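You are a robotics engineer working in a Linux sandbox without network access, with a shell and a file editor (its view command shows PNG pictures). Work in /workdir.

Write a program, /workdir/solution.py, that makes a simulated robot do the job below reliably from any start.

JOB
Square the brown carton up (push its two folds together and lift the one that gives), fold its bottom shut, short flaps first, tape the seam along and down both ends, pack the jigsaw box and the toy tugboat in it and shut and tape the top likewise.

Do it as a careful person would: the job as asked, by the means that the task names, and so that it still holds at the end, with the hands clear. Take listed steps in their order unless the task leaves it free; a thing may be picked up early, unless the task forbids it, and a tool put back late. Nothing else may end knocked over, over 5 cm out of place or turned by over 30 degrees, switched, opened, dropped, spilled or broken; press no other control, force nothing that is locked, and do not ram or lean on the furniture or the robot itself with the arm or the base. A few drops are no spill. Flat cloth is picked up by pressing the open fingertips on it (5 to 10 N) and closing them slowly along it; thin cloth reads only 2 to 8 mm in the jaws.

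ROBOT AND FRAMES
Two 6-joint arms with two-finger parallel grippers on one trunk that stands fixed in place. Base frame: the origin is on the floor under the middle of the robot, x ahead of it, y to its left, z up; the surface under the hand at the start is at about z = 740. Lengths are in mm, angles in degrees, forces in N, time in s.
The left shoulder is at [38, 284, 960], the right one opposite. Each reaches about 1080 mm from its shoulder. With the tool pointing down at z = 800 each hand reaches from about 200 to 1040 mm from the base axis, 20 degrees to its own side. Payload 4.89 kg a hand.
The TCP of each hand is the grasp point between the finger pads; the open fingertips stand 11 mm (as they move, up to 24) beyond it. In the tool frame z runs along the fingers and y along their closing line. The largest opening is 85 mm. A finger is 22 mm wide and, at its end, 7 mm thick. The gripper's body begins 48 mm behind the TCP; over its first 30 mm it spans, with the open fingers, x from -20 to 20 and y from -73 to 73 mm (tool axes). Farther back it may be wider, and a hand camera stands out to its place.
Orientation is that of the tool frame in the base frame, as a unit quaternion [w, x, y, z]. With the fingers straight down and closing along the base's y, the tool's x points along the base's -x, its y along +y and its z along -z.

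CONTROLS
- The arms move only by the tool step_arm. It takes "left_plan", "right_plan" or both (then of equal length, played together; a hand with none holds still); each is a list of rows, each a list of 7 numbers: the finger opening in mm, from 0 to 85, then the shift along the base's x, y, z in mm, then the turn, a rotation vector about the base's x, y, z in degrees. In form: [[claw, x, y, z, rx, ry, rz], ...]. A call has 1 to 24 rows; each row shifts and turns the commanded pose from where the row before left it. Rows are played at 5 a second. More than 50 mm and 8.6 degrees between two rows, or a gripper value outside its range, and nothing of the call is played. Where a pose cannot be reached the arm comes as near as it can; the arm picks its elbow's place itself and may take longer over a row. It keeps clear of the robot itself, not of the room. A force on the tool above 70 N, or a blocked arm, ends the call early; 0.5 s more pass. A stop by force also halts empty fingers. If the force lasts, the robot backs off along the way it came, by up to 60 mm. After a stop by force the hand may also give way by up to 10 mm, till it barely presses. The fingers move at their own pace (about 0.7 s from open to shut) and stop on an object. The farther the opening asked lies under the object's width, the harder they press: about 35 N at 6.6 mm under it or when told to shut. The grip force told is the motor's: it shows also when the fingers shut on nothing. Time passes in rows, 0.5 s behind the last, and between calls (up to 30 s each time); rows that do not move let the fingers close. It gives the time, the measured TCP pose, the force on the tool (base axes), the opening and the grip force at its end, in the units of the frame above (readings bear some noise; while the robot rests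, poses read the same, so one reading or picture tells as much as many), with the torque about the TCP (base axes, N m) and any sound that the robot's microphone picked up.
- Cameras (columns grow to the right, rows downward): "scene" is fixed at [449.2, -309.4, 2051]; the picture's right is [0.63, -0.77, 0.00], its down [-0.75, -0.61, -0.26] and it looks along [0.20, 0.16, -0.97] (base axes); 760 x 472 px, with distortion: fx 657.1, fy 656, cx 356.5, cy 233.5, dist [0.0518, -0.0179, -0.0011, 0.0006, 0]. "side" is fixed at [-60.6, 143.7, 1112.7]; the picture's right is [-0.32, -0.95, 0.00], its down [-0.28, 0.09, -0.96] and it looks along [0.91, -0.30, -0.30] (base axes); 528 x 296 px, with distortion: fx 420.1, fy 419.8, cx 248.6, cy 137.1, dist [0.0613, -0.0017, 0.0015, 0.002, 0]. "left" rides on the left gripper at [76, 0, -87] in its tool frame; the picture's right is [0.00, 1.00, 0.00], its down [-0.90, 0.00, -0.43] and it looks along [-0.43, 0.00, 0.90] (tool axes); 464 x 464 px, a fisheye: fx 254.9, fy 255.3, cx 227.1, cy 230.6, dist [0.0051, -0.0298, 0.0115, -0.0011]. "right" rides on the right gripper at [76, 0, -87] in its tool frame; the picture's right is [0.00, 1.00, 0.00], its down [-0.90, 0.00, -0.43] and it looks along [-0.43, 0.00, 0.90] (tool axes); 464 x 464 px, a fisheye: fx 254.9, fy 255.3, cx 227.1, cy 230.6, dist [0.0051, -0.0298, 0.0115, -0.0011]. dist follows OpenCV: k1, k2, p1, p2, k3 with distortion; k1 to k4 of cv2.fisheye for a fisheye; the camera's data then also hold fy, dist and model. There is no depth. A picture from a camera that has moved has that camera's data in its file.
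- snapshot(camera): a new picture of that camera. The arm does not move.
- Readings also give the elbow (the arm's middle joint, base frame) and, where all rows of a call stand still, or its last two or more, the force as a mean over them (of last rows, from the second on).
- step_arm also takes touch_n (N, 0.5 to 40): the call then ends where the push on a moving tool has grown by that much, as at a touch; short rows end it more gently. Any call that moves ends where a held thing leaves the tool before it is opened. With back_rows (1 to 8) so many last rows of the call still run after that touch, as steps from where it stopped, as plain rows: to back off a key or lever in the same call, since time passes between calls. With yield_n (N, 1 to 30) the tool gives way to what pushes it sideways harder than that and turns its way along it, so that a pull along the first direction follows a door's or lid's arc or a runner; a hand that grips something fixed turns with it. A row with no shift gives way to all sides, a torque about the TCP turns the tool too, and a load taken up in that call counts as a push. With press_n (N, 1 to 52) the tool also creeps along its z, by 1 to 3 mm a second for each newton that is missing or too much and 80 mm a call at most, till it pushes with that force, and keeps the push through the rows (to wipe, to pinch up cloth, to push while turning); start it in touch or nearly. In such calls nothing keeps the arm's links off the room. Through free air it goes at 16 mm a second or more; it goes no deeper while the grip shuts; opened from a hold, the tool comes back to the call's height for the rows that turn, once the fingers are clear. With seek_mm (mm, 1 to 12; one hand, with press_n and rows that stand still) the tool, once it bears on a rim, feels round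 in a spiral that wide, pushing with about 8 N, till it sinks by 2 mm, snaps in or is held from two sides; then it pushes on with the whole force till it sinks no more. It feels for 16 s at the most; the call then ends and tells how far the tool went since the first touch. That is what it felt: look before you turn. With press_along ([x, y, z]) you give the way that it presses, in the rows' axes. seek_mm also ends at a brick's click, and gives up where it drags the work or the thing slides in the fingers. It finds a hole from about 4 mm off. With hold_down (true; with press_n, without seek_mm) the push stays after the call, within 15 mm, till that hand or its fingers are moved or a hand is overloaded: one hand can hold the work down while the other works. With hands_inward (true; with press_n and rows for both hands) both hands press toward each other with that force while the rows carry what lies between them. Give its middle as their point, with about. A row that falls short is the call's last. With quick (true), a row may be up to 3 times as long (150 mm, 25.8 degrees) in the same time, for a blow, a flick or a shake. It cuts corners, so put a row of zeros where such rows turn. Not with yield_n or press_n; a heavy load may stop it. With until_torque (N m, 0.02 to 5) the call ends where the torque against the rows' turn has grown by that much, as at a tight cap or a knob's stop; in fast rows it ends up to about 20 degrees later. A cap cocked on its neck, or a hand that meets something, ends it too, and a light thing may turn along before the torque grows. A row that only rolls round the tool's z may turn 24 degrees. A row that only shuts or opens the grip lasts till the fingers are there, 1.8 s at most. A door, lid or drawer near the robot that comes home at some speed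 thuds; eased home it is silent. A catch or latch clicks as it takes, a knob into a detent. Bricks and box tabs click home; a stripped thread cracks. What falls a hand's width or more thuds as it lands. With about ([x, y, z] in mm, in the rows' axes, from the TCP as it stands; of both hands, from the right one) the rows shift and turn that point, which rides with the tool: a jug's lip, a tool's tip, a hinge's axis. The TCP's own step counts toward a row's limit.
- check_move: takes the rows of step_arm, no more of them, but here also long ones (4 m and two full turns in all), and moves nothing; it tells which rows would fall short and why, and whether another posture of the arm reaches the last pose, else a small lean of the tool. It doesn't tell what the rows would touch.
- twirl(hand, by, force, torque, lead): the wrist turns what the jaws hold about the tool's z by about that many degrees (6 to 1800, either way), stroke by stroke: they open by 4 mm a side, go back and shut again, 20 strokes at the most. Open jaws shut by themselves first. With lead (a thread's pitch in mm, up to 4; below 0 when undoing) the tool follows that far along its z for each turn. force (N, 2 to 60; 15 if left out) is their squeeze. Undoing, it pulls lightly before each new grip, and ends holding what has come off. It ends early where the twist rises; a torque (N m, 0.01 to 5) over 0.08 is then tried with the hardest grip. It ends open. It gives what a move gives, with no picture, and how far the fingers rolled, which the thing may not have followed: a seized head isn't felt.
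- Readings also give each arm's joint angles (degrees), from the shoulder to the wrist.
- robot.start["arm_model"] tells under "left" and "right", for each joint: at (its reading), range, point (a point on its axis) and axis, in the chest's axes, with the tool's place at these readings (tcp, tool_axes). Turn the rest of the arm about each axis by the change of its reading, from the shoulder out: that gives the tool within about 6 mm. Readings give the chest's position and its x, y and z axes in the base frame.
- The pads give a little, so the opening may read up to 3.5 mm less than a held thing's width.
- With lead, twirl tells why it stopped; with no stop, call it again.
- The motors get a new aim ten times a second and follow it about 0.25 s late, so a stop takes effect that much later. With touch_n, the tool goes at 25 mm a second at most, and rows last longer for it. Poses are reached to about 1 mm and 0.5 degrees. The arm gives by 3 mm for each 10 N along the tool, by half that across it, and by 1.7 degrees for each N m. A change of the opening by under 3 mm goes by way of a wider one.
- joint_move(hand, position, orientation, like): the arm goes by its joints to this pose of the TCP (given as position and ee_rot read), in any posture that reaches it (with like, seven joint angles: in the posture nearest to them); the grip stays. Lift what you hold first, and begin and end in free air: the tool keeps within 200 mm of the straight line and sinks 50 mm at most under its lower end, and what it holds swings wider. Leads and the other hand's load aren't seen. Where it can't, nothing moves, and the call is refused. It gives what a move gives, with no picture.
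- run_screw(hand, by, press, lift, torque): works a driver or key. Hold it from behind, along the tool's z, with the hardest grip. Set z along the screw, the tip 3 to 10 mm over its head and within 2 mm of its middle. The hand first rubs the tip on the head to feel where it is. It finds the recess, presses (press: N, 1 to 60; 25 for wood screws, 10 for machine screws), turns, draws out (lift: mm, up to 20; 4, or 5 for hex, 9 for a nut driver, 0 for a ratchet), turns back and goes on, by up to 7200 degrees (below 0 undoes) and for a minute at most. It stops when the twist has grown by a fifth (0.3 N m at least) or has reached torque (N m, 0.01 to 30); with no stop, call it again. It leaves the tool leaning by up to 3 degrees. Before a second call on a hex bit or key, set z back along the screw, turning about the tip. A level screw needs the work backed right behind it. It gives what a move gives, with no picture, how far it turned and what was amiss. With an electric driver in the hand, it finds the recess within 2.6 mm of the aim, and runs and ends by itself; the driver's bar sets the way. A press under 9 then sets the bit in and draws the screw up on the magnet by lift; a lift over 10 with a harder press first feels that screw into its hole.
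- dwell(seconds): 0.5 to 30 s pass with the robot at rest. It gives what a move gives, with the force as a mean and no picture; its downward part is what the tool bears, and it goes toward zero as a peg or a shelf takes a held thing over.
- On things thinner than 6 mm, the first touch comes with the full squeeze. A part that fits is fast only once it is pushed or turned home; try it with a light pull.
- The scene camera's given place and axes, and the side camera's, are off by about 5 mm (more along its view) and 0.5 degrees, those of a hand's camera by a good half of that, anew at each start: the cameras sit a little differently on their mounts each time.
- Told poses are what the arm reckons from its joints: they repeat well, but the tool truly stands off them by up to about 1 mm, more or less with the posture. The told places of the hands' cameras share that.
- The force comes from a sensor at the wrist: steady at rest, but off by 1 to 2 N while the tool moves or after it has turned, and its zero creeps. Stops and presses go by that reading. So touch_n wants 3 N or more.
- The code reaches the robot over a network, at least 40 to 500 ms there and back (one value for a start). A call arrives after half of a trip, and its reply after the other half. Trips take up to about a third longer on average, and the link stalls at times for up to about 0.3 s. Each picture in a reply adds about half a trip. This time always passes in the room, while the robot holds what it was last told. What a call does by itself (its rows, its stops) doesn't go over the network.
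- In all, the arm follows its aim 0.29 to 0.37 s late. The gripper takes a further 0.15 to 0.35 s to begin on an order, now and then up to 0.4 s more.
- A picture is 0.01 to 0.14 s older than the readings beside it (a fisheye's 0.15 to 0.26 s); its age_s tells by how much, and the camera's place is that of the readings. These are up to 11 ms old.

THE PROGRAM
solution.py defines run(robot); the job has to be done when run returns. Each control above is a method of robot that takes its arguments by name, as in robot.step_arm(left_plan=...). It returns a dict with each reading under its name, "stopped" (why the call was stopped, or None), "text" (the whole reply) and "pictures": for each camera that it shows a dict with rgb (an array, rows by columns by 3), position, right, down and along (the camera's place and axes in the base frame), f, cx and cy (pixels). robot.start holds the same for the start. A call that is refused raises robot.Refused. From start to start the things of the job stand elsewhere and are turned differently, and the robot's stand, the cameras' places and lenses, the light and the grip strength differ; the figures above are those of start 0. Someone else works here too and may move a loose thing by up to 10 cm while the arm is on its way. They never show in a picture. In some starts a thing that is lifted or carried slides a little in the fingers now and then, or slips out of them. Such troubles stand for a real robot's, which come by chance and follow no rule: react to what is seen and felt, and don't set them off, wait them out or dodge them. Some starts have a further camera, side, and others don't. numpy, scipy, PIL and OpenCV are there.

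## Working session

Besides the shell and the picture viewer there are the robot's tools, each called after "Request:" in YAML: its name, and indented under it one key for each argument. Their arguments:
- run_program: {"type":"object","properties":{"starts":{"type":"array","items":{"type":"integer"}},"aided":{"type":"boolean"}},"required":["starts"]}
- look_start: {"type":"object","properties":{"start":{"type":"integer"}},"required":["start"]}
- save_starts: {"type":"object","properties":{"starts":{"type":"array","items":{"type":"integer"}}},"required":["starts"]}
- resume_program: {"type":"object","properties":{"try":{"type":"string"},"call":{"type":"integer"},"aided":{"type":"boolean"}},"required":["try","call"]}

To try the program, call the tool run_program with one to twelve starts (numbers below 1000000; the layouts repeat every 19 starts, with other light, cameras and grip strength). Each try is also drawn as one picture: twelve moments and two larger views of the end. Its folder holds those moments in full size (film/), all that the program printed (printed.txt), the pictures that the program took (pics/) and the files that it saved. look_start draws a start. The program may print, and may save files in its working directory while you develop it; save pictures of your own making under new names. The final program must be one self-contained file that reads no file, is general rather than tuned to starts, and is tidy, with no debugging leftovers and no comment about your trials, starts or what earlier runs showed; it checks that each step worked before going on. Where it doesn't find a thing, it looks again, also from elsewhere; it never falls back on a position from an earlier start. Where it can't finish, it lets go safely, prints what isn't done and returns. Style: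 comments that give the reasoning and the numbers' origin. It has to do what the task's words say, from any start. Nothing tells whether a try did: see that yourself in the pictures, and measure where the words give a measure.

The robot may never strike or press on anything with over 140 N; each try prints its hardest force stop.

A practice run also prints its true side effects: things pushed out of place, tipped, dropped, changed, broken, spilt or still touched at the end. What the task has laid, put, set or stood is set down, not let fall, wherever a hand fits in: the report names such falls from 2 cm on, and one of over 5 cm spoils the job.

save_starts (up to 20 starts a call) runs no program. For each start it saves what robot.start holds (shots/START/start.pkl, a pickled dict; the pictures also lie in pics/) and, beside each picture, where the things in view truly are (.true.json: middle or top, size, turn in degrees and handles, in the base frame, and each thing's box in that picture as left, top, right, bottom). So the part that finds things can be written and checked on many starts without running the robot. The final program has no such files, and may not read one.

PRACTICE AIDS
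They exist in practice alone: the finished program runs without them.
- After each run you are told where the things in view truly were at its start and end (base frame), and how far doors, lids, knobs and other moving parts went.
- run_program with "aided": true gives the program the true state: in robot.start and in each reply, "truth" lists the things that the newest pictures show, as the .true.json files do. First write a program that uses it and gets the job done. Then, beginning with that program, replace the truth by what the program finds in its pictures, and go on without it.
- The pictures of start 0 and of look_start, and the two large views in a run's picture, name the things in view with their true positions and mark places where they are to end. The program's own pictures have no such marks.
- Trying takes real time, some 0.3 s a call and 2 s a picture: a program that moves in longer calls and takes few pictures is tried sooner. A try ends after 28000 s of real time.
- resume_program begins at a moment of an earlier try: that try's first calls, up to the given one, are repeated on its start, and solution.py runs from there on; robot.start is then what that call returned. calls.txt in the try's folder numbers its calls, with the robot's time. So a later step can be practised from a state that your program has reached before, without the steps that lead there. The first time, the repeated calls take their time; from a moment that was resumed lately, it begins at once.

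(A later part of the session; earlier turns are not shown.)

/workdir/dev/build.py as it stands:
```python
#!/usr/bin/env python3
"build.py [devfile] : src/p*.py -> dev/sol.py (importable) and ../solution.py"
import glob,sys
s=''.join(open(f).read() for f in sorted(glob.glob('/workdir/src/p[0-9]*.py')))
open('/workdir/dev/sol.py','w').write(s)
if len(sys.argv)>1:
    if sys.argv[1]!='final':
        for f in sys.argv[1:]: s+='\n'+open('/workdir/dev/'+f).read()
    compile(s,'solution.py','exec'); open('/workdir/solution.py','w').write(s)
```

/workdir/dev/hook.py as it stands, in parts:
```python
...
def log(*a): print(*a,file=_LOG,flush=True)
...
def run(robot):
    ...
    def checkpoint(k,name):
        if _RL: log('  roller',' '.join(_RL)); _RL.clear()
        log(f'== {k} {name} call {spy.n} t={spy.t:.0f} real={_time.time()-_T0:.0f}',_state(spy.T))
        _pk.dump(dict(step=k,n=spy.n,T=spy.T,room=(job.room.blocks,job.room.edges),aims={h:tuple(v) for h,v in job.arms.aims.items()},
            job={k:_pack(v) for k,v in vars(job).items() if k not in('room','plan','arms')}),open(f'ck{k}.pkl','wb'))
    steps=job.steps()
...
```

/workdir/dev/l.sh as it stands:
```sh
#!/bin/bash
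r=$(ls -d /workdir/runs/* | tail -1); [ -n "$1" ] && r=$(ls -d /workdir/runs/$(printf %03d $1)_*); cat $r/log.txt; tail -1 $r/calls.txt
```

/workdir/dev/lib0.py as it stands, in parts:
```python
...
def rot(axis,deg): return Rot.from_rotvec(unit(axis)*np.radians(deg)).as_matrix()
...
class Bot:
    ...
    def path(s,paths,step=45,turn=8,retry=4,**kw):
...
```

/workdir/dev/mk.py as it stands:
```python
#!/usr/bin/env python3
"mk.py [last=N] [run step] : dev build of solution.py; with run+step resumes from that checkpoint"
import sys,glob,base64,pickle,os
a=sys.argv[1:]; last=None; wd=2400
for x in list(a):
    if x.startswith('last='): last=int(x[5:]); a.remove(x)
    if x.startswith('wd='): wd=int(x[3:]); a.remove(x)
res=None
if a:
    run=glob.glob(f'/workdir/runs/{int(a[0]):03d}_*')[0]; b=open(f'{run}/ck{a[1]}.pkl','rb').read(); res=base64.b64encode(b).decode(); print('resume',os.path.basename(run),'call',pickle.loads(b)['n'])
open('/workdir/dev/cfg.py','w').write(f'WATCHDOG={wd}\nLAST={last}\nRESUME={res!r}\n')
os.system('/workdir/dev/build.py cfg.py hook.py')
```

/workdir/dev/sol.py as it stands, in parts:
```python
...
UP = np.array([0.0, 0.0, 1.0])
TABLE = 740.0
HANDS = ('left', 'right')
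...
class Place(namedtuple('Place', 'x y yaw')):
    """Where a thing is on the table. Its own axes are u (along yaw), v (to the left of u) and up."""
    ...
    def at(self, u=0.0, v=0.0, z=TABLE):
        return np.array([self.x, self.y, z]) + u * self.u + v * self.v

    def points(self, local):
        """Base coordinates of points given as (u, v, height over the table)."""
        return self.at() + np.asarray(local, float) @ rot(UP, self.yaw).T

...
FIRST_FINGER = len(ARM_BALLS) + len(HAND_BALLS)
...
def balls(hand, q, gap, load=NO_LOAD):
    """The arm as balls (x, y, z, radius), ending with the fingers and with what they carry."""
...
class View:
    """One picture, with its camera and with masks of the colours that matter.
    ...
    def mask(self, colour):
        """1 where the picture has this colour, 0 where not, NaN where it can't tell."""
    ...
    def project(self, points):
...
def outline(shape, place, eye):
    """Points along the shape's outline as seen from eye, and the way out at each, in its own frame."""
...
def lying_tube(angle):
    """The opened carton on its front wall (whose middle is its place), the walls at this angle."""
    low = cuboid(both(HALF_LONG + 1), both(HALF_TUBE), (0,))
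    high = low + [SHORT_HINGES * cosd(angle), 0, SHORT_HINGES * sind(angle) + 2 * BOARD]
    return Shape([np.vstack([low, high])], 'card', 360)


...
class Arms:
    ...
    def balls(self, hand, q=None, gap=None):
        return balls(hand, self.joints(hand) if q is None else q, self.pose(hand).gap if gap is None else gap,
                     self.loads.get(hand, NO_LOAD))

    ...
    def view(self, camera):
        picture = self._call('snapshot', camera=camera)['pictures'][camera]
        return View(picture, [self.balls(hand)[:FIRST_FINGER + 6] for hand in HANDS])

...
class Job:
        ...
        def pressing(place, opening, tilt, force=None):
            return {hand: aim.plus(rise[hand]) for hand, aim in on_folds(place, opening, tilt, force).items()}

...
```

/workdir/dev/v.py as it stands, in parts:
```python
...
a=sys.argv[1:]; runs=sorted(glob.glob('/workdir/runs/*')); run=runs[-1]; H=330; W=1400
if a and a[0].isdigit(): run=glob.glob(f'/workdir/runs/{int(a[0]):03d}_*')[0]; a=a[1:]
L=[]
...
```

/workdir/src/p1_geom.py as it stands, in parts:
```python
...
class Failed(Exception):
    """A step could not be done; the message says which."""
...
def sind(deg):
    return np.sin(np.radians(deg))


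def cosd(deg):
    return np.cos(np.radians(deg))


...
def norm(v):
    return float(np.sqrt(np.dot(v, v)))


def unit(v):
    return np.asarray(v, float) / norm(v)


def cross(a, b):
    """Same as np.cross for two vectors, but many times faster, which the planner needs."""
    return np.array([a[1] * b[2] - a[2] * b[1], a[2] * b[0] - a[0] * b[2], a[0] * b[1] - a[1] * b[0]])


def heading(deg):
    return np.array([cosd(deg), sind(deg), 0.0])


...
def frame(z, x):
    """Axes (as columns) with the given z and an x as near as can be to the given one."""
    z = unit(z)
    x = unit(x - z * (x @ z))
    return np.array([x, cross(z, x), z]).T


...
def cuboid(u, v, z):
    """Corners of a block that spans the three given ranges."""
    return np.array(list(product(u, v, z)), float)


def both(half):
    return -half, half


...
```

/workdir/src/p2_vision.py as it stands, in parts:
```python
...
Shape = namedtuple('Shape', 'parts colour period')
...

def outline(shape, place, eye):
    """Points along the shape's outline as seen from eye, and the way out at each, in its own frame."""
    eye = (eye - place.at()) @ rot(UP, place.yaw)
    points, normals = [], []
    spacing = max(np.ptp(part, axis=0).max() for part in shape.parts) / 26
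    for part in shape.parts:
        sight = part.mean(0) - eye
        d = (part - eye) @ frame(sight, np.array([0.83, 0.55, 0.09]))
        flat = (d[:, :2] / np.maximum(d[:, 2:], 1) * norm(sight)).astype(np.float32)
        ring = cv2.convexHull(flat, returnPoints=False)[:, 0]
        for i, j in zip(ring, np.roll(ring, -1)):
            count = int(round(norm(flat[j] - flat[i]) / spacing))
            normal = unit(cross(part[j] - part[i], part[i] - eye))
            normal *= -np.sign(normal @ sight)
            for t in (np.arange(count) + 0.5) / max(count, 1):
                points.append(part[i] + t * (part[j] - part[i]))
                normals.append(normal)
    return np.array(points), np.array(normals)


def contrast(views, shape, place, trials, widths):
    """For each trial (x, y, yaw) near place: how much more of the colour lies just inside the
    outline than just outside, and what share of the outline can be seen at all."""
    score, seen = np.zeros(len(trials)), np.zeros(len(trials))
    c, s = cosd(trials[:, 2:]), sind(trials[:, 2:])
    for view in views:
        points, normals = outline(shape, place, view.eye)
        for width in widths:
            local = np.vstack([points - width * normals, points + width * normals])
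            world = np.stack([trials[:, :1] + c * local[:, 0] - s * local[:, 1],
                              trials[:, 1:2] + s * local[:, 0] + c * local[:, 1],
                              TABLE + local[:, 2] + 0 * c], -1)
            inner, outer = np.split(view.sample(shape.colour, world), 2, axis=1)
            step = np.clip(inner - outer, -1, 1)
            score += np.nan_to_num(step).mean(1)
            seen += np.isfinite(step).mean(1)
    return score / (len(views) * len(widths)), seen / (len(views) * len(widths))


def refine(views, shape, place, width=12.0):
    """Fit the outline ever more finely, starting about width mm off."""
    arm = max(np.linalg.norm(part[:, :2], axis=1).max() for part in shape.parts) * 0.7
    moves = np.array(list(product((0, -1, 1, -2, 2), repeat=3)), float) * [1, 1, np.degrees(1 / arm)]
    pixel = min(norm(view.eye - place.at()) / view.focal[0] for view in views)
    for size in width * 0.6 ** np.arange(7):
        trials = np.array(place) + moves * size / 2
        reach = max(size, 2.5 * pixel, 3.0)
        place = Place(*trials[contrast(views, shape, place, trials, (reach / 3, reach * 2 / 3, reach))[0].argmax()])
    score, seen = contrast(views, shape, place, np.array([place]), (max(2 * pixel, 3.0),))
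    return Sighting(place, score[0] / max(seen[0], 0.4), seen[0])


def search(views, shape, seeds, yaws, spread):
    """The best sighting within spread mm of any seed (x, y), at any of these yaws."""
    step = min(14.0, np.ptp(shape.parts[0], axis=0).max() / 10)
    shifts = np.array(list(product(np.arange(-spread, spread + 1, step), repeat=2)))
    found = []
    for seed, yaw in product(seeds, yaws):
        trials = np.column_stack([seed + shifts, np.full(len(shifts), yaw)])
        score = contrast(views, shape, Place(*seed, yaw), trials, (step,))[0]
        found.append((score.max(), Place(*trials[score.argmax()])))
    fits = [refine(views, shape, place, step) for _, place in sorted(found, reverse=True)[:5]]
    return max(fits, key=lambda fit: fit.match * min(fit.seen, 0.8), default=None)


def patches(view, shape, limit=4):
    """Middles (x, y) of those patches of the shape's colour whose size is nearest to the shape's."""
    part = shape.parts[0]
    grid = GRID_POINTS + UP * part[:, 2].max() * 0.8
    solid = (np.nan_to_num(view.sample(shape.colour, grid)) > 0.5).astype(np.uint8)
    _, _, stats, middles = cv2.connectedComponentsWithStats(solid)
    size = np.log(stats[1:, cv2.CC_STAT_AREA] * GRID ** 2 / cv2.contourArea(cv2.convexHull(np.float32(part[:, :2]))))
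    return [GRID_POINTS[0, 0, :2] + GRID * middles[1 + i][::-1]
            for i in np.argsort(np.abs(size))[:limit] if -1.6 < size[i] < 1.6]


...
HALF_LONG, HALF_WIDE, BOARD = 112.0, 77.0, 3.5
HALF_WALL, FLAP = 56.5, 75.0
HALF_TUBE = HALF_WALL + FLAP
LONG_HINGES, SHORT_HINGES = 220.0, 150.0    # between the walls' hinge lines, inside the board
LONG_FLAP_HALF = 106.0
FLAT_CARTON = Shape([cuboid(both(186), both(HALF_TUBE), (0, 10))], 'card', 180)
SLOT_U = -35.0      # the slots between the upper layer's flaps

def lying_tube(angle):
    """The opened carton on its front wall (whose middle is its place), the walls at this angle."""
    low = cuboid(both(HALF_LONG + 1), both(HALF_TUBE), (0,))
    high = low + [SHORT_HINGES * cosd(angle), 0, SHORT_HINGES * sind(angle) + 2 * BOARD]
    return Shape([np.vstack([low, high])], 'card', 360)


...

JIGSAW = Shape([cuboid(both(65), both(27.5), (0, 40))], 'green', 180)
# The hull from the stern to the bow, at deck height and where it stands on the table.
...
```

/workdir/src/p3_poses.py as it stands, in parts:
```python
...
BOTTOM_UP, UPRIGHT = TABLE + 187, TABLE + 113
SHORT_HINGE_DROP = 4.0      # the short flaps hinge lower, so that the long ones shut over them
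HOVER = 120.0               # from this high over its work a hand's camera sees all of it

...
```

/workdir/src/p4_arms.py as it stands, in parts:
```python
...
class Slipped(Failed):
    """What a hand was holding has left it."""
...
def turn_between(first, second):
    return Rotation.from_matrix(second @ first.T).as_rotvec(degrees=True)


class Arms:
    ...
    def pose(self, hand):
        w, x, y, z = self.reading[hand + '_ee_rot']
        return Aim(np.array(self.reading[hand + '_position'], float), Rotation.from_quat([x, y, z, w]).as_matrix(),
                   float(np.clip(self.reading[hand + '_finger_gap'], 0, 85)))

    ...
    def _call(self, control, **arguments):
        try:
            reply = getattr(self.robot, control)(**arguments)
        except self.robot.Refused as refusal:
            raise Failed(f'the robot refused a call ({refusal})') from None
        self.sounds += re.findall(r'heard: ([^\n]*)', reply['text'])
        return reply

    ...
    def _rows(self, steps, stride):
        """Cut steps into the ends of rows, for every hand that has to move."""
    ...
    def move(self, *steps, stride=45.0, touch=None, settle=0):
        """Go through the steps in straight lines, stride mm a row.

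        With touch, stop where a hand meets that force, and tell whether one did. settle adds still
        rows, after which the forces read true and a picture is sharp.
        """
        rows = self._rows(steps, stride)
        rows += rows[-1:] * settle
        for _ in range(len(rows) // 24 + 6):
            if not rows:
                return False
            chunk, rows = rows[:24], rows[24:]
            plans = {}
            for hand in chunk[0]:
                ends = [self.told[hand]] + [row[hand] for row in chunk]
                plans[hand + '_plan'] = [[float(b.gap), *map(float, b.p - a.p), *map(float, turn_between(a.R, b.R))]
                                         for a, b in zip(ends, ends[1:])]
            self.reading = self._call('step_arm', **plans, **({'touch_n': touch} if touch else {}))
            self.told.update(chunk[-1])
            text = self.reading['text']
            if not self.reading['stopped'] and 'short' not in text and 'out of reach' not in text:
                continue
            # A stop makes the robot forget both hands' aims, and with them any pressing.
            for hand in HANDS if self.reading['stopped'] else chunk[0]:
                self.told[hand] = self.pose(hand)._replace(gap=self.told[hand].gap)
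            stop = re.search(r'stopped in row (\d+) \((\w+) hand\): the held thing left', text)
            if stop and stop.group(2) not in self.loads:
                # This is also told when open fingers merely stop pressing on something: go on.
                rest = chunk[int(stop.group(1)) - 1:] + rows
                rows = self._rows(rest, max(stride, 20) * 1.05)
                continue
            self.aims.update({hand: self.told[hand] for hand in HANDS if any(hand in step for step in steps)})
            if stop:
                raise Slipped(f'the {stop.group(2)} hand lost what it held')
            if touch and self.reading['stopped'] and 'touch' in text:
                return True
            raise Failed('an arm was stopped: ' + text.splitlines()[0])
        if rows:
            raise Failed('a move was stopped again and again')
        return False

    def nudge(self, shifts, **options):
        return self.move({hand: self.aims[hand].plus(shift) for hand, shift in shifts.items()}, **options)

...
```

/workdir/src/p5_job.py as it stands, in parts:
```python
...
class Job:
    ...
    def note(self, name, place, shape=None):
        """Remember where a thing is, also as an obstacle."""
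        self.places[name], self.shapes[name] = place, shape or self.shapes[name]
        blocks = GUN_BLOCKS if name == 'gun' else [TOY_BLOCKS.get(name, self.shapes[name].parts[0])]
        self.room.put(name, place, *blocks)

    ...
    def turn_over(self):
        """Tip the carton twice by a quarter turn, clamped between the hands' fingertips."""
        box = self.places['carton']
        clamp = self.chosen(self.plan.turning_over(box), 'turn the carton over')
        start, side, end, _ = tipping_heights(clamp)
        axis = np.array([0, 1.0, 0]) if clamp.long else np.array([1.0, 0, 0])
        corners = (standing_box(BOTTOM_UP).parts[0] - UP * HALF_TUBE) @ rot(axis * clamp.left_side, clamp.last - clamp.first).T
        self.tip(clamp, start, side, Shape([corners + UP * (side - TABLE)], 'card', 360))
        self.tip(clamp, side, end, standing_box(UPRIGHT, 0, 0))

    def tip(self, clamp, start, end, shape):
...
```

```bash
cd /workdir; python3 - <<'E'
import re
p='src/p4_arms.py'; s=open(p).read()
old=s[s.index("        for _ in range(len(rows) // 24 + 6):"):s.index("    def nudge(")]
new='''        for _ in range(len(rows) // 24 + 6):
            if not rows:
                return False
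            chunk, rows = rows[:24], rows[24:]
            ends = {hand: [self.told[hand]] + [row[hand] for row in chunk] for hand in chunk[0]}
            plans = {hand + '_plan': [[float(b.gap), *map(float, b.p - a.p), *map(float, turn_between(a.R, b.R))]
                                      for a, b in zip(line, line[1:])] for hand, line in ends.items()}
            self.reading = self._call('step_arm', **plans, **({'touch_n': touch} if touch else {}))
            self.told.update(chunk[-1])
            text = self.reading['text']
            if not self.reading['stopped'] and not re.search('short by|out of reach', text):
                continue
            # A stop makes the robot forget both hands' aims, and with them any pressing.
            for hand in HANDS if self.reading['stopped'] else chunk[0]:
                self.told[hand] = self.pose(hand)._replace(gap=self.told[hand].gap)
            stop = re.search(r'stopped in row (\\d+) \\((\\w+) hand\\): ([^;\\n]*)', text)
            row, stopper, why = (min(int(stop[1]), len(chunk)), stop[2], stop[3]) if stop else (0, None, '')
            if 'held thing left' in why and stopper not in self.loads:
                # This is also told when open fingers merely stop pressing on something: go on.
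                rows = self._rows(chunk[row - 1:] + rows, max(stride, 20) * 1.05)
                continue
            self.aims.update({hand: self.told[hand] for hand in HANDS if any(hand in step for step in steps)})
            if 'held thing left' in why:
                raise Slipped(f'the {stopper} hand lost what it held')
            if 'as much as was asked' in why:
                return True
            raise Failed('an arm was stopped: ' + text.splitlines()[0])
        if rows:
            raise Failed('a move was stopped again and again')
        return False

'''
s=s.replace(old,new); open(p,'w').write(s)
E
cd dev; ./mk.py last=3 wd=900
```

```text
(no output)
```

Request:
run_program:
  starts: [2,3]
  aided: true

```text
start 2: the program crashed; ended at 0 s after 1 calls; force stops 0; side effects: none; picture: runs/036_start2/film.png
truly, at the start (base frame, mm): brown carton middle [639.0, -128.0, 742.0], turned -29.0 degrees; jigsaw box middle [569.0, 128.0, 760.0], turned -85.0 degrees; brown carton inside top [615.0, -171.0, 818.0], turned -29.0 degrees; toy tugboat middle [438.0, 15.0, 763.0], turned 132.0 degrees; brown carton back bottom flap middle [724.0, -283.0, 751.0], turned to 0.0 degrees (shut 90.0, open 0.0); brown carton left top flap middle [651.0, -32.0, 748.0], turned to 0.0 degrees (shut 90.0, open 0.0); brown carton front bottom flap middle [593.0, -210.0, 742.0], turned to 0.0 degrees (shut 90.0, open 0.0); brown carton back wall middle [770.0, -200.0, 751.0], turned to 178.0 degrees (shut 90.0, open 0.0); brown carton front top flap middle [684.0, -46.0, 742.0], turned to 0.0 degrees (shut 90.0, open 0.0); brown carton left bottom flap middle [564.0, -190.0, 748.0], turned to 0.0 degrees (shut 90.0, open 0.0); brown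 carton left wall middle [608.0, -111.0, 748.0], turned to 2.0 degrees (shut 90.0, open 0.0); red tape gun middle [961.0, -420.0, 769.0], turned 59.0 degrees; brown carton back top flap middle [815.0, -118.0, 751.0], turned to 0.0 degrees (shut 90.0, open 0.0)
truly, at the end (base frame, mm): brown carton middle [639.0, -128.0, 742.0], turned -29.0 degrees; jigsaw box middle [569.0, 128.0, 760.0], turned -85.0 degrees; brown carton inside top [615.0, -171.0, 818.0], turned -29.0 degrees; toy tugboat middle [438.0, 15.0, 763.0], turned 132.0 degrees; brown carton back bottom flap middle [724.0, -283.0, 751.0], turned to 0.0 degrees (shut 90.0, open 0.0); brown carton left top flap middle [651.0, -32.0, 748.0], turned to 0.0 degrees (shut 90.0, open 0.0); brown carton front bottom flap middle [593.0, -210.0, 742.0], turned to 0.0 degrees (shut 90.0, open 0.0); brown carton back wall middle [770.0, -200.0, 751.0], turned to 178.0 degrees (shut 90.0, open 0.0); brown carton front top flap middle [684.0, -46.0, 742.0], turned to 0.0 degrees (shut 90.0, open 0.0); brown carton left bottom flap middle [564.0, -190.0, 748.0], turned to 0.0 degrees (shut 90.0, open 0.0); brown carton left wall middle [608.0, -111.0, 748.0], turned to 2.0 degrees (shut 90.0, open 0.0); red tape gun middle [961.0, -420.0, 769.0], turned 59.0 degrees; brown carton back top flap middle [815.0, -118.0, 751.0], turned to 0.0 degrees (shut 90.0, open 0.0)
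truly, parts that move: brown carton back bottom flap turns from 90 (shut) to 0 (open) degrees: 0 at the start, 0 to 0 on the way, 0 at the end; brown carton left top flap turns from 90 (shut) to 0 (open) degrees: 0 at the start, 0 to 0 on the way, 0 at the end; brown carton front bottom flap turns from 90 (shut) to 0 (open) degrees: 0 at the start, 0 to 0 on the way, 0 at the end; brown carton back wall turns from 90 (shut) to 0 (open) degrees: 178 at the start, 178 to 178 on the way, 178 at the end; brown carton front top flap turns from 90 (shut) to 0 (open) degrees: 0 at the start, 0 to 0 on the way, 0 at the end; brown carton left bottom flap turns from 90 (shut) to 0 (open) degrees: 0 at the start, 0 to 0 on the way, 0 at the end; brown carton left wall turns from 90 (shut) to 0 (open) degrees: 2 at the start, 2 to 2 on the way, 2 at the end; brown carton back top flap turns from 90 (shut) to 0 (open) degrees: 0 at the start, 0 to 0 on the way, 0 at the end
Traceback (most recent call last):
  File "solution.py", line 1756, in run
    checkpoint(99,'end')
    ~~~~~~~~~~^^^^^^^^^^
  File "solution.py", line 1738, in checkpoint
    _pk.dump(dict(step=k,n=spy.n,T=spy.T,room=(job.room.blocks,job.room.edges),aims={h:tuple(v) for h,v in job.arms.aims.items()},
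    ~~~~~~~~^^^^^^^^^^^^^^^^^^^^^^^^^^^^^^^^^^^^^^^^^^^^^^^^^^^^^^^^^^^^^^^^^^^^^^^^^^^^^^^^^^^^^^^^^^^^^^^^^^^^^^^^^^^^^^^^^^^^^^
AttributeError: Can't get local object 'run.<locals>.<lambda>'

start 3: the program crashed; ended at 0 s after 1 calls; force stops 0; side effects: none; picture: runs/036_start3/film.png
truly, at the start (base frame, mm): brown carton middle [679.0, -103.0, 742.0], turned -66.0 degrees; jigsaw box middle [706.0, 149.0, 760.0], turned -93.0 degrees; brown carton inside top [634.0, -123.0, 818.0], turned -66.0 degrees; toy tugboat middle [484.0, 58.0, 763.0], turned 125.0 degrees; brown carton right bottom flap middle [672.0, -308.0, 744.0], turned to -0.0 degrees (shut 90.0, open 0.0); brown carton back bottom flap middle [654.0, -278.0, 751.0], turned to 0.0 degrees (shut 90.0, open 0.0); brown carton right wall middle [754.0, -272.0, 744.0], turned to 2.0 degrees (shut 90.0, open 0.0); brown carton back wall middle [740.0, -240.0, 751.0], turned to 178.0 degrees (shut 90.0, open 0.0); brown carton right top flap middle [836.0, -235.0, 744.0], turned to -0.0 degrees (shut 90.0, open 0.0); brown carton back top flap middle [826.0, -202.0, 751.0], turned to 0.0 degrees (shut 90.0, open 0.0); brown carton front bottom flap middle [593.0, -141.0, 742.0], turned to 0.0 degrees (shut 90.0, open 0.0); brown carton left bottom flap middle [583.0, -107.0, 748.0], turned to 0.0 degrees (shut 90.0, open 0.0); brown carton left top flap middle [747.0, -34.0, 748.0], turned to 0.0 degrees (shut 90.0, open 0.0); brown carton left wall middle [665.0, -70.0, 748.0], turned to 2.0 degrees (shut 90.0, open 0.0); brown carton front top flap middle [765.0, -65.0, 742.0], turned to 0.0 degrees (shut 90.0, open 0.0); leaflet middle [1036.0, 53.0, 873.0], turned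 -48.0 degrees
truly, at the end (base frame, mm): brown carton middle [679.0, -103.0, 742.0], turned -66.0 degrees; jigsaw box middle [706.0, 149.0, 760.0], turned -93.0 degrees; brown carton inside top [634.0, -123.0, 818.0], turned -66.0 degrees; toy tugboat middle [484.0, 58.0, 763.0], turned 125.0 degrees; brown carton right bottom flap middle [672.0, -308.0, 744.0], turned to -0.0 degrees (shut 90.0, open 0.0); brown carton back bottom flap middle [654.0, -278.0, 751.0], turned to 0.0 degrees (shut 90.0, open 0.0); brown carton right wall middle [754.0, -272.0, 744.0], turned to 2.0 degrees (shut 90.0, open 0.0); brown carton back wall middle [740.0, -240.0, 751.0], turned to 178.0 degrees (shut 90.0, open 0.0); brown carton right top flap middle [836.0, -235.0, 744.0], turned to -0.0 degrees (shut 90.0, open 0.0); brown carton back top flap middle [826.0, -202.0, 751.0], turned to 0.0 degrees (shut 90.0, open 0.0); brown carton front bottom flap middle [593.0, -141.0, 742.0], turned to 0.0 degrees (shut 90.0, open 0.0); brown carton left bottom flap middle [583.0, -107.0, 748.0], turned to 0.0 degrees (shut 90.0, open 0.0); brown carton left top flap middle [747.0, -34.0, 748.0], turned to 0.0 degrees (shut 90.0, open 0.0); brown carton left wall middle [665.0, -70.0, 748.0], turned to 2.0 degrees (shut 90.0, open 0.0); brown carton front top flap middle [765.0, -65.0, 742.0], turned to 0.0 degrees (shut 90.0, open 0.0); leaflet middle [1036.0, 53.0, 873.0], turned -48.0 degrees
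truly, parts that move: brown carton right bottom flap turns from 90 (shut) to 0 (open) degrees: -0 at the start, -0 to -0 on the way, -0 at the end; brown carton back bottom flap turns from 90 (shut) to 0 (open) degrees: 0 at the start, 0 to 0 on the way, 0 at the end; brown carton right wall turns from 90 (shut) to 0 (open) degrees: 2 at the start, 2 to 2 on the way, 2 at the end; brown carton back wall turns from 90 (shut) to 0 (open) degrees: 178 at the start, 178 to 178 on the way, 178 at the end; brown carton right top flap turns from 90 (shut) to 0 (open) degrees: -0 at the start, -0 to -0 on the way, -0 at the end; brown carton back top flap turns from 90 (shut) to 0 (open) degrees: 0 at the start, 0 to 0 on the way, 0 at the end; brown carton front bottom flap turns from 90 (shut) to 0 (open) degrees: 0 at the start, 0 to 0 on the way, 0 at the end; brown carton left bottom flap turns from 90 (shut) to 0 (open) degrees: 0 at the start, 0 to 0 on the way, 0 at the end
Traceback (most recent call last):
  File "solution.py", line 1756, in run
    checkpoint(99,'end')
    ~~~~~~~~~~^^^^^^^^^^
  File "solution.py", line 1738, in checkpoint
    _pk.dump(dict(step=k,n=spy.n,T=spy.T,room=(job.room.blocks,job.room.edges),aims={h:tuple(v) for h,v in job.arms.aims.items()},
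    ~~~~~~~~^^^^^^^^^^^^^^^^^^^^^^^^^^^^^^^^^^^^^^^^^^^^^^^^^^^^^^^^^^^^^^^^^^^^^^^^^^^^^^^^^^^^^^^^^^^^^^^^^^^^^^^^^^^^^^^^^^^^^^
AttributeError: Can't get local object 'run.<locals>.<lambda>'
```

```bash
cd /workdir/dev; ./l.sh 36; ./l.sh 37
```

```text
== 0 find the things call 0 t=0 real=0 C[679,-103,742] y-66 t0 W=2 
ABORT AttributeError("Can't get local object 'run.<locals>.<lambda>'")
== 99 end call 1 t=0 real=2 C[679,-103,742] y-66 t0 W=2 cat: /workdir/runs/036_start2: Is a directory
tail: option used in invalid context -- 1
ls: cannot access '/workdir/runs/037_*': No such file or directory
cat: /log.txt: No such file or directory
tail: cannot open '/calls.txt' for reading: No such file or directory
```

```bash
cd /workdir/dev; sed -i "s/if k not in('room','plan','arms')/if k not in('room','plan','arms','steps')/" hook.py
cat > rd.py <<'E'
import glob,os
def rundirs(x=None):
    "x: None (all of the latest), '36' or '36.2'"
    if x is None: x=os.path.basename(sorted(glob.glob('/workdir/runs/*'))[-1])[:3]
    n,_,s=str(x).partition('.')
    return sorted(glob.glob(f'/workdir/runs/{int(n):03d}_'+(f'start{s}' if s else '*')),key=lambda p:(len(p),p))
E
cat > l.sh <<'E'
#!/usr/bin/env python3
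"l.sh [run[.start]] [grep regex]"
import sys,re,os; sys.path.insert(0,'/workdir/dev'); from rd import *
a=sys.argv[1:]; x=a.pop(0) if a and re.fullmatch(r'[\d.]+',a[0]) else None
for d in rundirs(x):
    print('#####',os.path.basename(d))
    if os.path.exists(d+'/log.txt'):
        for l in open(d+'/log.txt'):
            if not a or re.search(a[0],l): print(l.rstrip())
    if os.path.exists(d+'/printed.txt'): print(open(d+'/printed.txt').read()[-600:],end='')
E
python3 - <<'E'
s=open('mk.py').read()
s=s.replace("import sys,glob,base64,pickle,os","import sys,glob,base64,pickle,os\nsys.path.insert(0,'/workdir/dev'); from rd import *")
s=s.replace("run=glob.glob(f'/workdir/runs/{int(a[0]):03d}_*')[0]","run=rundirs(a[0])[0]")
open('mk.py','w').write(s)
s=open('v.py').read()
s=s.replace("if a and a[0].isdigit(): run=glob.glob(f'/workdir/runs/{int(a[0]):03d}_*')[0]; a=a[1:]","sys.path.insert(0,'/workdir/dev'); from rd import *\nif a and a[0].replace('.','').isdigit(): run=rundirs(a[0])[0]; a=a[1:]")
open('v.py','w').write(s)
E
./mk.py last=3 wd=900
```

```text
(no output)
```

Request:
run_program:
  starts: [2,3]
  aided: true

```text
start 2: the program ran to its end; ended at 231 s after 70 calls; force stops 0; side effects: none; picture: runs/037_start2/film.png
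truly, at the start (base frame, mm): brown carton middle [639.0, -128.0, 742.0], turned -29.0 degrees; jigsaw box middle [569.0, 128.0, 760.0], turned -85.0 degrees; brown carton inside top [615.0, -171.0, 818.0], turned -29.0 degrees; toy tugboat middle [438.0, 15.0, 763.0], turned 132.0 degrees; brown carton back bottom flap middle [724.0, -283.0, 751.0], turned to 0.0 degrees (shut 90.0, open 0.0); brown carton left top flap middle [651.0, -32.0, 748.0], turned to 0.0 degrees (shut 90.0, open 0.0); brown carton front bottom flap middle [593.0, -210.0, 742.0], turned to 0.0 degrees (shut 90.0, open 0.0); brown carton back wall middle [770.0, -200.0, 751.0], turned to 178.0 degrees (shut 90.0, open 0.0); brown carton front top flap middle [684.0, -46.0, 742.0], turned to 0.0 degrees (shut 90.0, open 0.0); brown carton left bottom flap middle [564.0, -190.0, 748.0], turned to 0.0 degrees (shut 90.0, open 0.0); brown carton left wall middle [608.0, -111.0, 748.0], turned to 2.0 degrees (shut 90.0, open 0.0); red tape gun middle [961.0, -420.0, 769.0], turned 59.0 degrees; brown carton back top flap middle [815.0, -118.0, 751.0], turned to 0.0 degrees (shut 90.0, open 0.0)
truly, at the end (base frame, mm): brown carton middle [639.0, -130.0, 742.0], turned -55.0 degrees; jigsaw box middle [569.0, 128.0, 760.0], turned -85.0 degrees; brown carton inside top [598.0, -159.0, 818.0], turned -55.0 degrees; toy tugboat middle [438.0, 15.0, 763.0], turned 132.0 degrees
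truly, parts that move: brown carton back bottom flap turns from 90 (shut) to 0 (open) degrees: 0 at the start, 0 to 0 on the way, 0 at the end; brown carton left top flap turns from 90 (shut) to 0 (open) degrees: 0 at the start, 0 to 0 on the way, 0 at the end; brown carton front bottom flap turns from 90 (shut) to 0 (open) degrees: 0 at the start, 0 to 0.1 on the way, 0 at the end; brown carton back wall turns from 90 (shut) to 0 (open) degrees: 178 at the start, 51.2 to 178 on the way, 110.9 at the end; brown carton front top flap turns from 90 (shut) to 0 (open) degrees: 0 at the start, 0 to 0 on the way, 0 at the end; brown carton left bottom flap turns from 90 (shut) to 0 (open) degrees: 0 at the start, 0 to 0 on the way, 0 at the end; brown carton left wall turns from 90 (shut) to 0 (open) degrees: 2 at the start, 2 to 128.8 on the way, 69.1 at the end; brown carton back top flap turns from 90 (shut) to 0 (open) degrees: 0 at the start, 0 to 0 on the way, 0 at the end

start 3: the program ran to its end; ended at 238 s after 69 calls; force stops 0; side effects: none; picture: runs/037_start3/film.png
truly, at the start (base frame, mm): brown carton middle [679.0, -103.0, 742.0], turned -66.0 degrees; jigsaw box middle [706.0, 149.0, 760.0], turned -93.0 degrees; brown carton inside top [634.0, -123.0, 818.0], turned -66.0 degrees; toy tugboat middle [484.0, 58.0, 763.0], turned 125.0 degrees; brown carton right bottom flap middle [672.0, -308.0, 744.0], turned to -0.0 degrees (shut 90.0, open 0.0); brown carton back bottom flap middle [654.0, -278.0, 751.0], turned to 0.0 degrees (shut 90.0, open 0.0); brown carton right wall middle [754.0, -272.0, 744.0], turned to 2.0 degrees (shut 90.0, open 0.0); brown carton back wall middle [740.0, -240.0, 751.0], turned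 to 178.0 degrees (shut 90.0, open 0.0); brown carton right top flap middle [836.0, -235.0, 744.0], turned to -0.0 degrees (shut 90.0, open 0.0); brown carton back top flap middle [826.0, -202.0, 751.0], turned to 0.0 degrees (shut 90.0, open 0.0); brown carton front bottom flap middle [593.0, -141.0, 742.0], turned to 0.0 degrees (shut 90.0, open 0.0); brown carton left bottom flap middle [583.0, -107.0, 748.0], turned to 0.0 degrees (shut 90.0, open 0.0); brown carton left top flap middle [747.0, -34.0, 748.0], turned to 0.0 degrees (shut 90.0, open 0.0); brown carton left wall middle [665.0, -70.0, 748.0], turned to 2.0 degrees (shut 90.0, open 0.0); brown carton front top flap middle [765.0, -65.0, 742.0], turned to 0.0 degrees (shut 90.0, open 0.0); leaflet middle [1036.0, 53.0, 873.0], turned -48.0 degrees
truly, at the end (base frame, mm): brown carton middle [680.0, -147.0, 742.0], turned -55.0 degrees; jigsaw box middle [706.0, 149.0, 760.0], turned -93.0 degrees; brown carton inside top [639.0, -175.0, 818.0], turned -55.0 degrees; toy tugboat middle [484.0, 58.0, 763.0], turned 125.0 degrees
truly, parts that move: brown carton right bottom flap turns from 90 (shut) to 0 (open) degrees: -0 at the start, -0 to -0 on the way, -0 at the end; brown carton back bottom flap turns from 90 (shut) to 0 (open) degrees: 0 at the start, 0 to 0 on the way, 0 at the end; brown carton right wall turns from 90 (shut) to 0 (open) degrees: 2 at the start, 2 to 128.6 on the way, 65.6 at the end; brown carton back wall turns from 90 (shut) to 0 (open) degrees: 178 at the start, 51.4 to 178 on the way, 114.4 at the end; brown carton right top flap turns from 90 (shut) to 0 (open) degrees: -0 at the start, -0 to -0 on the way, -0 at the end; brown carton back top flap turns from 90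 (shut) to 0 (open) degrees: 0 at the start, 0 to 0 on the way, 0 at the end; brown carton front bottom flap turns from 90 (shut) to 0 (open) degrees: 0 at the start, 0 to 0 on the way, 0 at the end; brown carton left bottom flap turns from 90 (shut) to 0 (open) degrees: 0 at the start, 0 to 0 on the way, 0 at the end
```

```bash
cd /workdir/dev; ./l.sh
```

```text
##### 037_start2
== 0 find the things call 0 t=0 real=0 C[639,-128,742] y-29 t0 W=2
  check#6 carton True m1.00 s1.00 [708,-168,-29] err[3.7,-4.0,-0.2] C[639,-128,742] y-29 t0 W=2
== 1 square the carton up call 6 t=23 real=23 C[639,-128,742] y-29 t0 W=2
  check#11 carton True m0.90 s1.00 [706,-160,-29] err[1.8,4.2,0.5] C[639,-128,742] y-29 t0 W=2
  spot [660,-125,20] landing [641,-124,-55]
   !20 stopped in row 8 (left hand): the held thing left the tool
== 2 stand it bottom up call 25 t=78 real=80 C[639,-130,742] y-55 t0 W=69
  check#31 carton False m0.37 s0.73 [641,-124,-55] err[1.5,5.7,0.0] C[639,-130,742] y-55 t0 W=69
  find#36 carton [648,-143,-56]
  check#42 carton False m0.64 s1.00 [648,-143,-56] err[9.0,-13.2,-0.5] C[639,-130,742] y-55 t0 W=69
  find#47 carton [648,-143,-55]
  check#53 carton False m0.64 s1.00 [648,-143,-55] err[8.8,-13.3,-0.4] C[639,-130,742] y-55 t0 W=69
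  find#58 carton [648,-143,-55]
  check#64 carton False m0.64 s1.00 [648,-143,-55] err[8.9,-13.4,-0.3] C[639,-130,742] y-55 t0 W=69
  find#69 carton [648,-143,-55]
  FAIL#69 Failed("can't get a good look at the carton") approach:1167 < stand_up:1340 C[639,-130,742] y-55 t0 W=69
ABORT Failed("can't get a good look at the carton")
== 99 end call 70 t=230 real=213 C[639,-130,742] y-55 t0 W=69
##### 037_start3
== 0 find the things call 0 t=0 real=0 C[679,-103,742] y-66 t0 W=2
  check#6 carton True m0.98 s1.00 [707,-170,-66] err[-2.7,1.5,-0.2] C[679,-103,742] y-66 t0 W=2
== 1 square the carton up call 6 t=23 real=23 C[679,-103,742] y-66 t0 W=2
  check#10 carton True m0.75 s1.00 [709,-172,-65] err[-0.3,-0.2,1.1] C[679,-103,742] y-66 t0 W=2
  spot [660,-137,-20] landing [677,-144,-55]
== 2 stand it bottom up call 23 t=75 real=78 C[680,-147,742] y-55 t0 W=66
  check#30 carton False m0.45 s0.74 [677,-144,-55] err[-2.6,3.2,0.0] C[680,-147,742] y-55 t0 W=66
  find#35 carton [685,-160,-56]
  check#41 carton False m0.56 s1.00 [685,-160,-56] err[5.0,-12.5,-0.9] C[680,-147,742] y-55 t0 W=66
  find#46 carton [685,-160,-56]
  check#52 carton False m0.56 s1.00 [685,-160,-56] err[5.0,-12.6,-0.9] C[680,-147,742] y-55 t0 W=66
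  find#57 carton [685,-160,-56]
  check#63 carton False m0.55 s1.00 [685,-160,-56] err[5.3,-12.7,-0.9] C[680,-147,742] y-55 t0 W=66
  find#68 carton [685,-160,-56]
  FAIL#68 Failed("can't get a good look at the carton") approach:1167 < stand_up:1340 C[680,-147,742] y-55 t0 W=66
ABORT Failed("can't get a good look at the carton")
== 99 end call 69 t=238 real=222 C[680,-147,742] y-55 t0 W=66
```

```bash
cd /workdir/dev; cat > vv.py <<'E'
"helpers to replay saved views"
from sol import *
from rd import *
import pickle,cam,time,glob
def load(run,n):
    f=glob.glob(rundirs(run)[0]+f'/v{n:03d}_*.pkl')[0]; pic,R,T=pickle.load(open(f,'rb'))
    arms=[balls(h,np.delete(np.array(R[h+'_joint angles']),2),R[h+'_finger_gap'])[:FIRST_FINGER+6] for h in HANDS]
    V=View(pic,arms); V.rgb=np.array(pic['rgb']); V.T=T; V.R=R; V.name=f.split('/')[-1]; return V
def draw(im,view,shape,place,col=(255,0,255),k=1):
    P,_=outline(shape,place,view.eye)
    for x,y in view.project(place.points(P)): cv2.circle(im,(int(x*8*k),int(y*8*k)),10,col,-1,shift=3)
def show(V,*fits,mask=None,S=400):
    im=V.rgb.copy()
    if im.mean()<90: im=(255*(im/255.)**.75).astype(np.uint8)
    if mask: m=V.mask(mask); im=np.dstack([np.nan_to_num(np.clip(m,0,1))*255]*3).astype(np.uint8); im[np.isnan(m)]=(0,0,140)
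    for (sh,p),c in zip(fits,((255,0,255),(0,255,0),(0,255,255))): draw(im,V,sh,p,c)
    return cv2.resize(im,(int(im.shape[1]*S/im.shape[0]),S),interpolation=cv2.INTER_AREA)
def out(L,n=3):
    rows=[np.hstack(L[i:i+n]) for i in range(0,len(L),n)]; w=max(r.shape[1] for r in rows)
    cv2.imwrite('/workdir/pics/a.png',np.vstack([cv2.copyMakeBorder(r,0,0,0,w-r.shape[1],0) for r in rows])[...,::-1])
def tp(T,name='brown carton'): o=T[name]; return Place(*o['centre'][:2],o['yaw'])
E
cat > t3.py <<'E'
from vv import *
L=[]
for n in (30,31):
    V=load('37.2',n); P=tp(V.T); L+=[show(V,(lying_tube(69),P)),show(V,(lying_tube(69),P),mask='card')]
out(L,2)
E
timeout 100 python3 t3.py
```

```text
(no output)
```

View /workdir/pics/a.png

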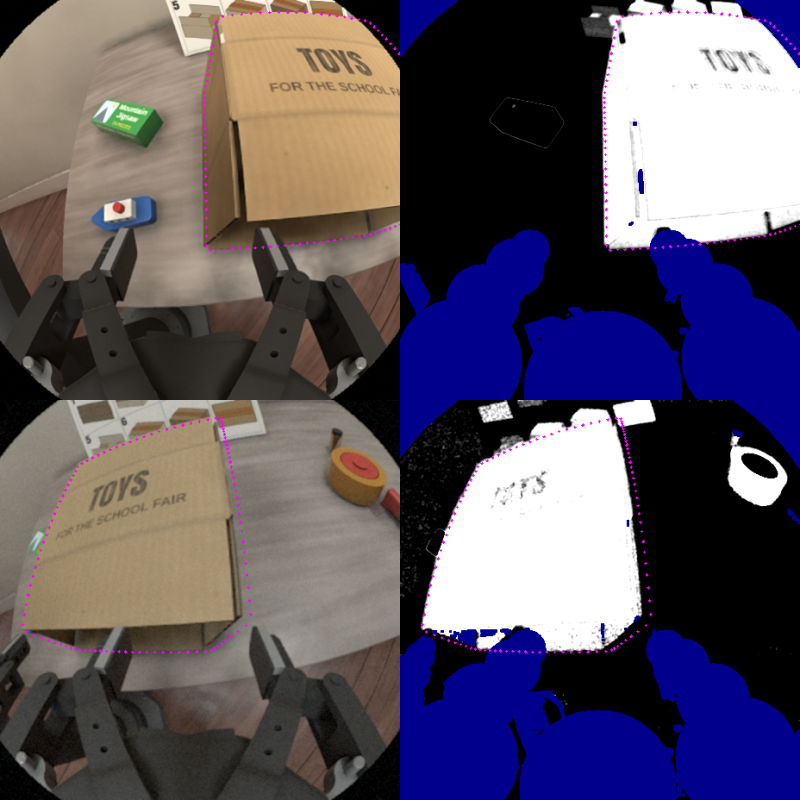

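```bash
cd /workdir/dev; cat > t3.py <<'E'
from vv import *
V=load('37.2',31); P=tp(V.T)
for n,o in V.T.items():
    if 'carton' in n and 'centre' in o: print(n[13:],np.round((np.array(o['centre'])-P.at())@rot(UP,P.yaw),1),o.get('size'),o.get('now'),o.get('tilt'))
print(V.T['brown carton'])
E
timeout 100 python3 t3.py
```

```text
 [0. 0. 2.] [220.0, 111.0, 4.0] None 0
back bottom flap [ 53.9 -93.9 146. ] None 0.0 None
left top flap [-84.8  89.9  74. ] None 0.0 None
front bottom flap [  0.1 -94.    2. ] None 0.0 None
back wall [ 53.8   0.2 146. ] None 110.9 None
front top flap [-0.1 94.   2. ] None 0.0 None
left bottom flap [-84.7 -89.6  74. ] None 0.0 None
left wall [-85.4   0.   74. ] None 69.1 None
back top flap [ 53.2  93.4 146. ] None 0.0 None
right wall [138.7  -0.7  73. ] None 69.1 None
right bottom flap [138.6 -89.7  73. ] None -0.0 None
right top flap [138.5  89.8  73. ] None -0.0 None
{'name': 'brown carton', 'centre': [639.0, -130.0, 742.0], 'size': [220.0, 111.0, 4.0], 'yaw': -55.0, 'tilt': 0, 'foot_top_z': [740.0, 743.0]}
```

```bash
cd /workdir; python3 - <<'E'
p='src/p2_vision.py'; s=open(p).read()
old=s[s.index("def outline(shape, place, eye):"):s.index("def contrast(")]
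new='''def outline(shape, place, eye):
    """Points along the shape's outline as seen from eye, and the way out at each, in its own frame."""
    eye = (eye - place.at()) @ rot(UP, place.yaw)
    spacing = np.ptp(np.vstack(shape.parts), axis=0).max() / 26
    points, normals, cones = [], [], []
    for part in shape.parts:
        sight = part.mean(0) - eye
        d = (part - eye) @ frame(sight, np.array([0.83, 0.55, 0.09]))
        flat = (d[:, :2] / np.maximum(d[:, 2:], 1) * norm(sight)).astype(np.float32)
        ring = cv2.convexHull(flat, returnPoints=False)[:, 0]
        first, second = part[ring], part[np.roll(ring, -1)]
        sides = np.cross(second - first, first - eye)
        sides *= -np.sign(sides @ sight)[:, None] / (np.linalg.norm(sides, axis=1, keepdims=True) + 1e-9)
        cones.append(sides)
        for a, b, side in zip(first, second, sides):
            count = int(round(norm(cross(b - a, unit(a + b - 2 * eye))) / spacing))
            points += [a + (k + 0.5) / count * (b - a) for k in range(count)]
            normals += [side] * count
    points, normals = np.array(points), np.array(normals)

    def covered(mm):
        return np.any([((points + mm * normals - eye) @ sides.T < 0).all(1) for sides in cones], axis=0)
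    # Keep only the points that have the thing on one side and nothing of it on the other.
    keep = covered(-2) & covered(-6) & ~covered(1) & ~covered(6)
    return points[keep], normals[keep]


'''
s=s.replace(old,new)
s=s.replace("arm = max(np.linalg.norm(part[:, :2], axis=1).max() for part in shape.parts) * 0.7","arm = np.linalg.norm(np.vstack(shape.parts)[:, :2], axis=1).max() * 0.7")
s=s.replace("""    score, seen = contrast(views, shape, place, np.array([place]), (max(2 * pixel, 3.0),))""","""    # Two cameras may disagree by some 6 mm, so the match is judged no more finely than that.
    score, seen = contrast(views, shape, place, np.array([place]), (3.0, 5.0, 7.0))""")
s=s.replace("step = min(14.0, np.ptp(shape.parts[0], axis=0).max() / 10)","step = min(14.0, np.ptp(np.vstack(shape.parts), axis=0).max() / 10)")
s=s.replace("""    part = shape.parts[0]
    grid""","""    part = np.vstack(shape.parts) if shape.colour == 'card' else shape.parts[0]
    grid""")
old=s[s.index("def lying_tube(angle):"):s.index("JIGSAW = Shape(")]
new='''def panels(opening, upper=(0, 0), lower=(0, 0)):
    """Walls and flaps of the carton, standing, about its middle.

    upper and lower are the angles of the (long, short) flaps at either end: 0 is open, 90 shut.
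    """
    parts = []
    long_wall, short_wall = heading(0) * LONG_HINGES / 2, heading(opening) * SHORT_HINGES / 2
    for kind, (wall, offset) in enumerate(((long_wall, short_wall), (short_wall, long_wall))):
        along, hinge = unit(wall), HALF_WALL - kind * SHORT_HINGE_DROP
        for middle in (offset, -offset):
            out = unit(middle - along * (middle @ along))
            parts.append(middle + cuboid(both(norm(wall)), (0, BOARD), both(hinge)) @ [along, out, UP])
            for end, angle in ((UP, upper[kind]), (-UP, lower[kind])):
                axes = [along, out * cosd(angle) + end * sind(angle), end * cosd(angle) - out * sind(angle)]
                parts.append(middle + end * hinge + cuboid(both(norm(wall) - FLAP_INSET), (0, BOARD), (0, FLAP)) @ axes)
    return parts


def lying_tube(opening):
    """The opened carton on its front wall, whose middle is its place."""
    middle = SHORT_HINGES / 2 * np.array([cosd(opening), 0, sind(opening)]) + UP * BOARD
    return Shape([part[:, [0, 2, 1]] + middle for part in panels(opening)], 'card', 360)


def standing_box(hinge, long=90, short=90):
    """The squared carton; its upper long flaps hinge at z = hinge, and the flaps there are at these angles."""
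    lower = (90, 90) if hinge - TABLE < HALF_TUBE else (0, 0)
    return Shape([part + UP * (hinge - TABLE - HALF_WALL) for part in panels(90, (long, short), lower)], 'card', 180)


'''
s=s.replace(old,new)
s=s.replace("LONG_FLAP_HALF = 106.0\n","FLAP_INSET = 4.0            # a flap is this much narrower than its wall, on either side\nSHORT_HINGE_DROP = 4.0      # the short flaps hinge lower, so that the long ones shut over them\nLONG_FLAP_HALF = LONG_HINGES / 2 - FLAP_INSET\n")
open(p,'w').write(s)
p='src/p3_poses.py'; s=open(p).read()
s=s.replace("SHORT_HINGE_DROP = 4.0      # the short flaps hinge lower, so that the long ones shut over them\n","")
open(p,'w').write(s)
p='src/p5_job.py'; s=open(p).read()
s=s.replace("TOY_BLOCKS.get(name, self.shapes[name].parts[0])","TOY_BLOCKS.get(name, np.vstack(self.shapes[name].parts))")
s=s.replace("""        corners = (standing_box(BOTTOM_UP).parts[0] - UP * HALF_TUBE) @ rot(axis * clamp.left_side, clamp.last - clamp.first).T
        self.tip(clamp, start, side, Shape([corners + UP * (side - TABLE)], 'card', 360))""","""        turn = rot(axis * clamp.left_side, clamp.last - clamp.first)
        self.tip(clamp, start, side, Shape([part @ turn.T + UP * (side - TABLE) for part in panels(90, (90, 90))], 'card', 360))""")
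open(p,'w').write(s)
E
cd dev; ./build.py; cat > t3.py <<'E'
from vv import *
L=[]
for run,ns,W in (('37.2',(30,31),69),('37.3',(29,30),66)):
  Vs=[load(run,n) for n in ns]; P=tp(Vs[0].T)
  for V in Vs:
    t0=time.time(); f=refine([V],lying_tube(W),P,6); print(np.round(np.array(f.place)-P,1),f.match,f.seen,time.time()-t0); L+=[show(V,(lying_tube(W),f.place))]
  for w in (50,60,65,70,75,80):
    f=refine(Vs,lying_tube(w),P,8); print('  ',w,np.round(np.array(f.place)-P,1),round(f.match,2))
out(L,2)
E
timeout 100 python3 t3.py
```

```text
[-0.4  3.   0.1] 0.7357936501502991 0.6486486486486487 0.08376479148864746
[-2.6  6.8  0.3] 0.8376969916610426 0.87 0.07027983665466309
   50 [-0.1  4.2  0.1] 0.28
   60 [-0.4  3.8  0. ] 0.31
   65 [0.1 3.4 0.1] 0.37
   70 [-0.2  3.3  0.1] 0.79
   75 [ 7.3 -7.7  0.5] 0.57
   80 [ 4.9 -3.8  0. ] 0.26
[4.3 1.9 0.1] 0.7898862580306657 0.7528735632183908 0.07710647583007812
[ 2.8 -2.8  1.2] 0.7987298689554874 0.8481481481481481 0.06557130813598633
   50 [ 3.4  2.2 -0.1] 0.24
   60 [3.8 1.7 0.6] 0.38
   65 [ 2.2  4.2 -0.8] 0.69
   70 [  8.8 -10.7   1.9] 0.61
   75 [ 3.8  0.9 -0.5] 0.45
   80 [ 5.3  0.7 -1.1] 0.29
```

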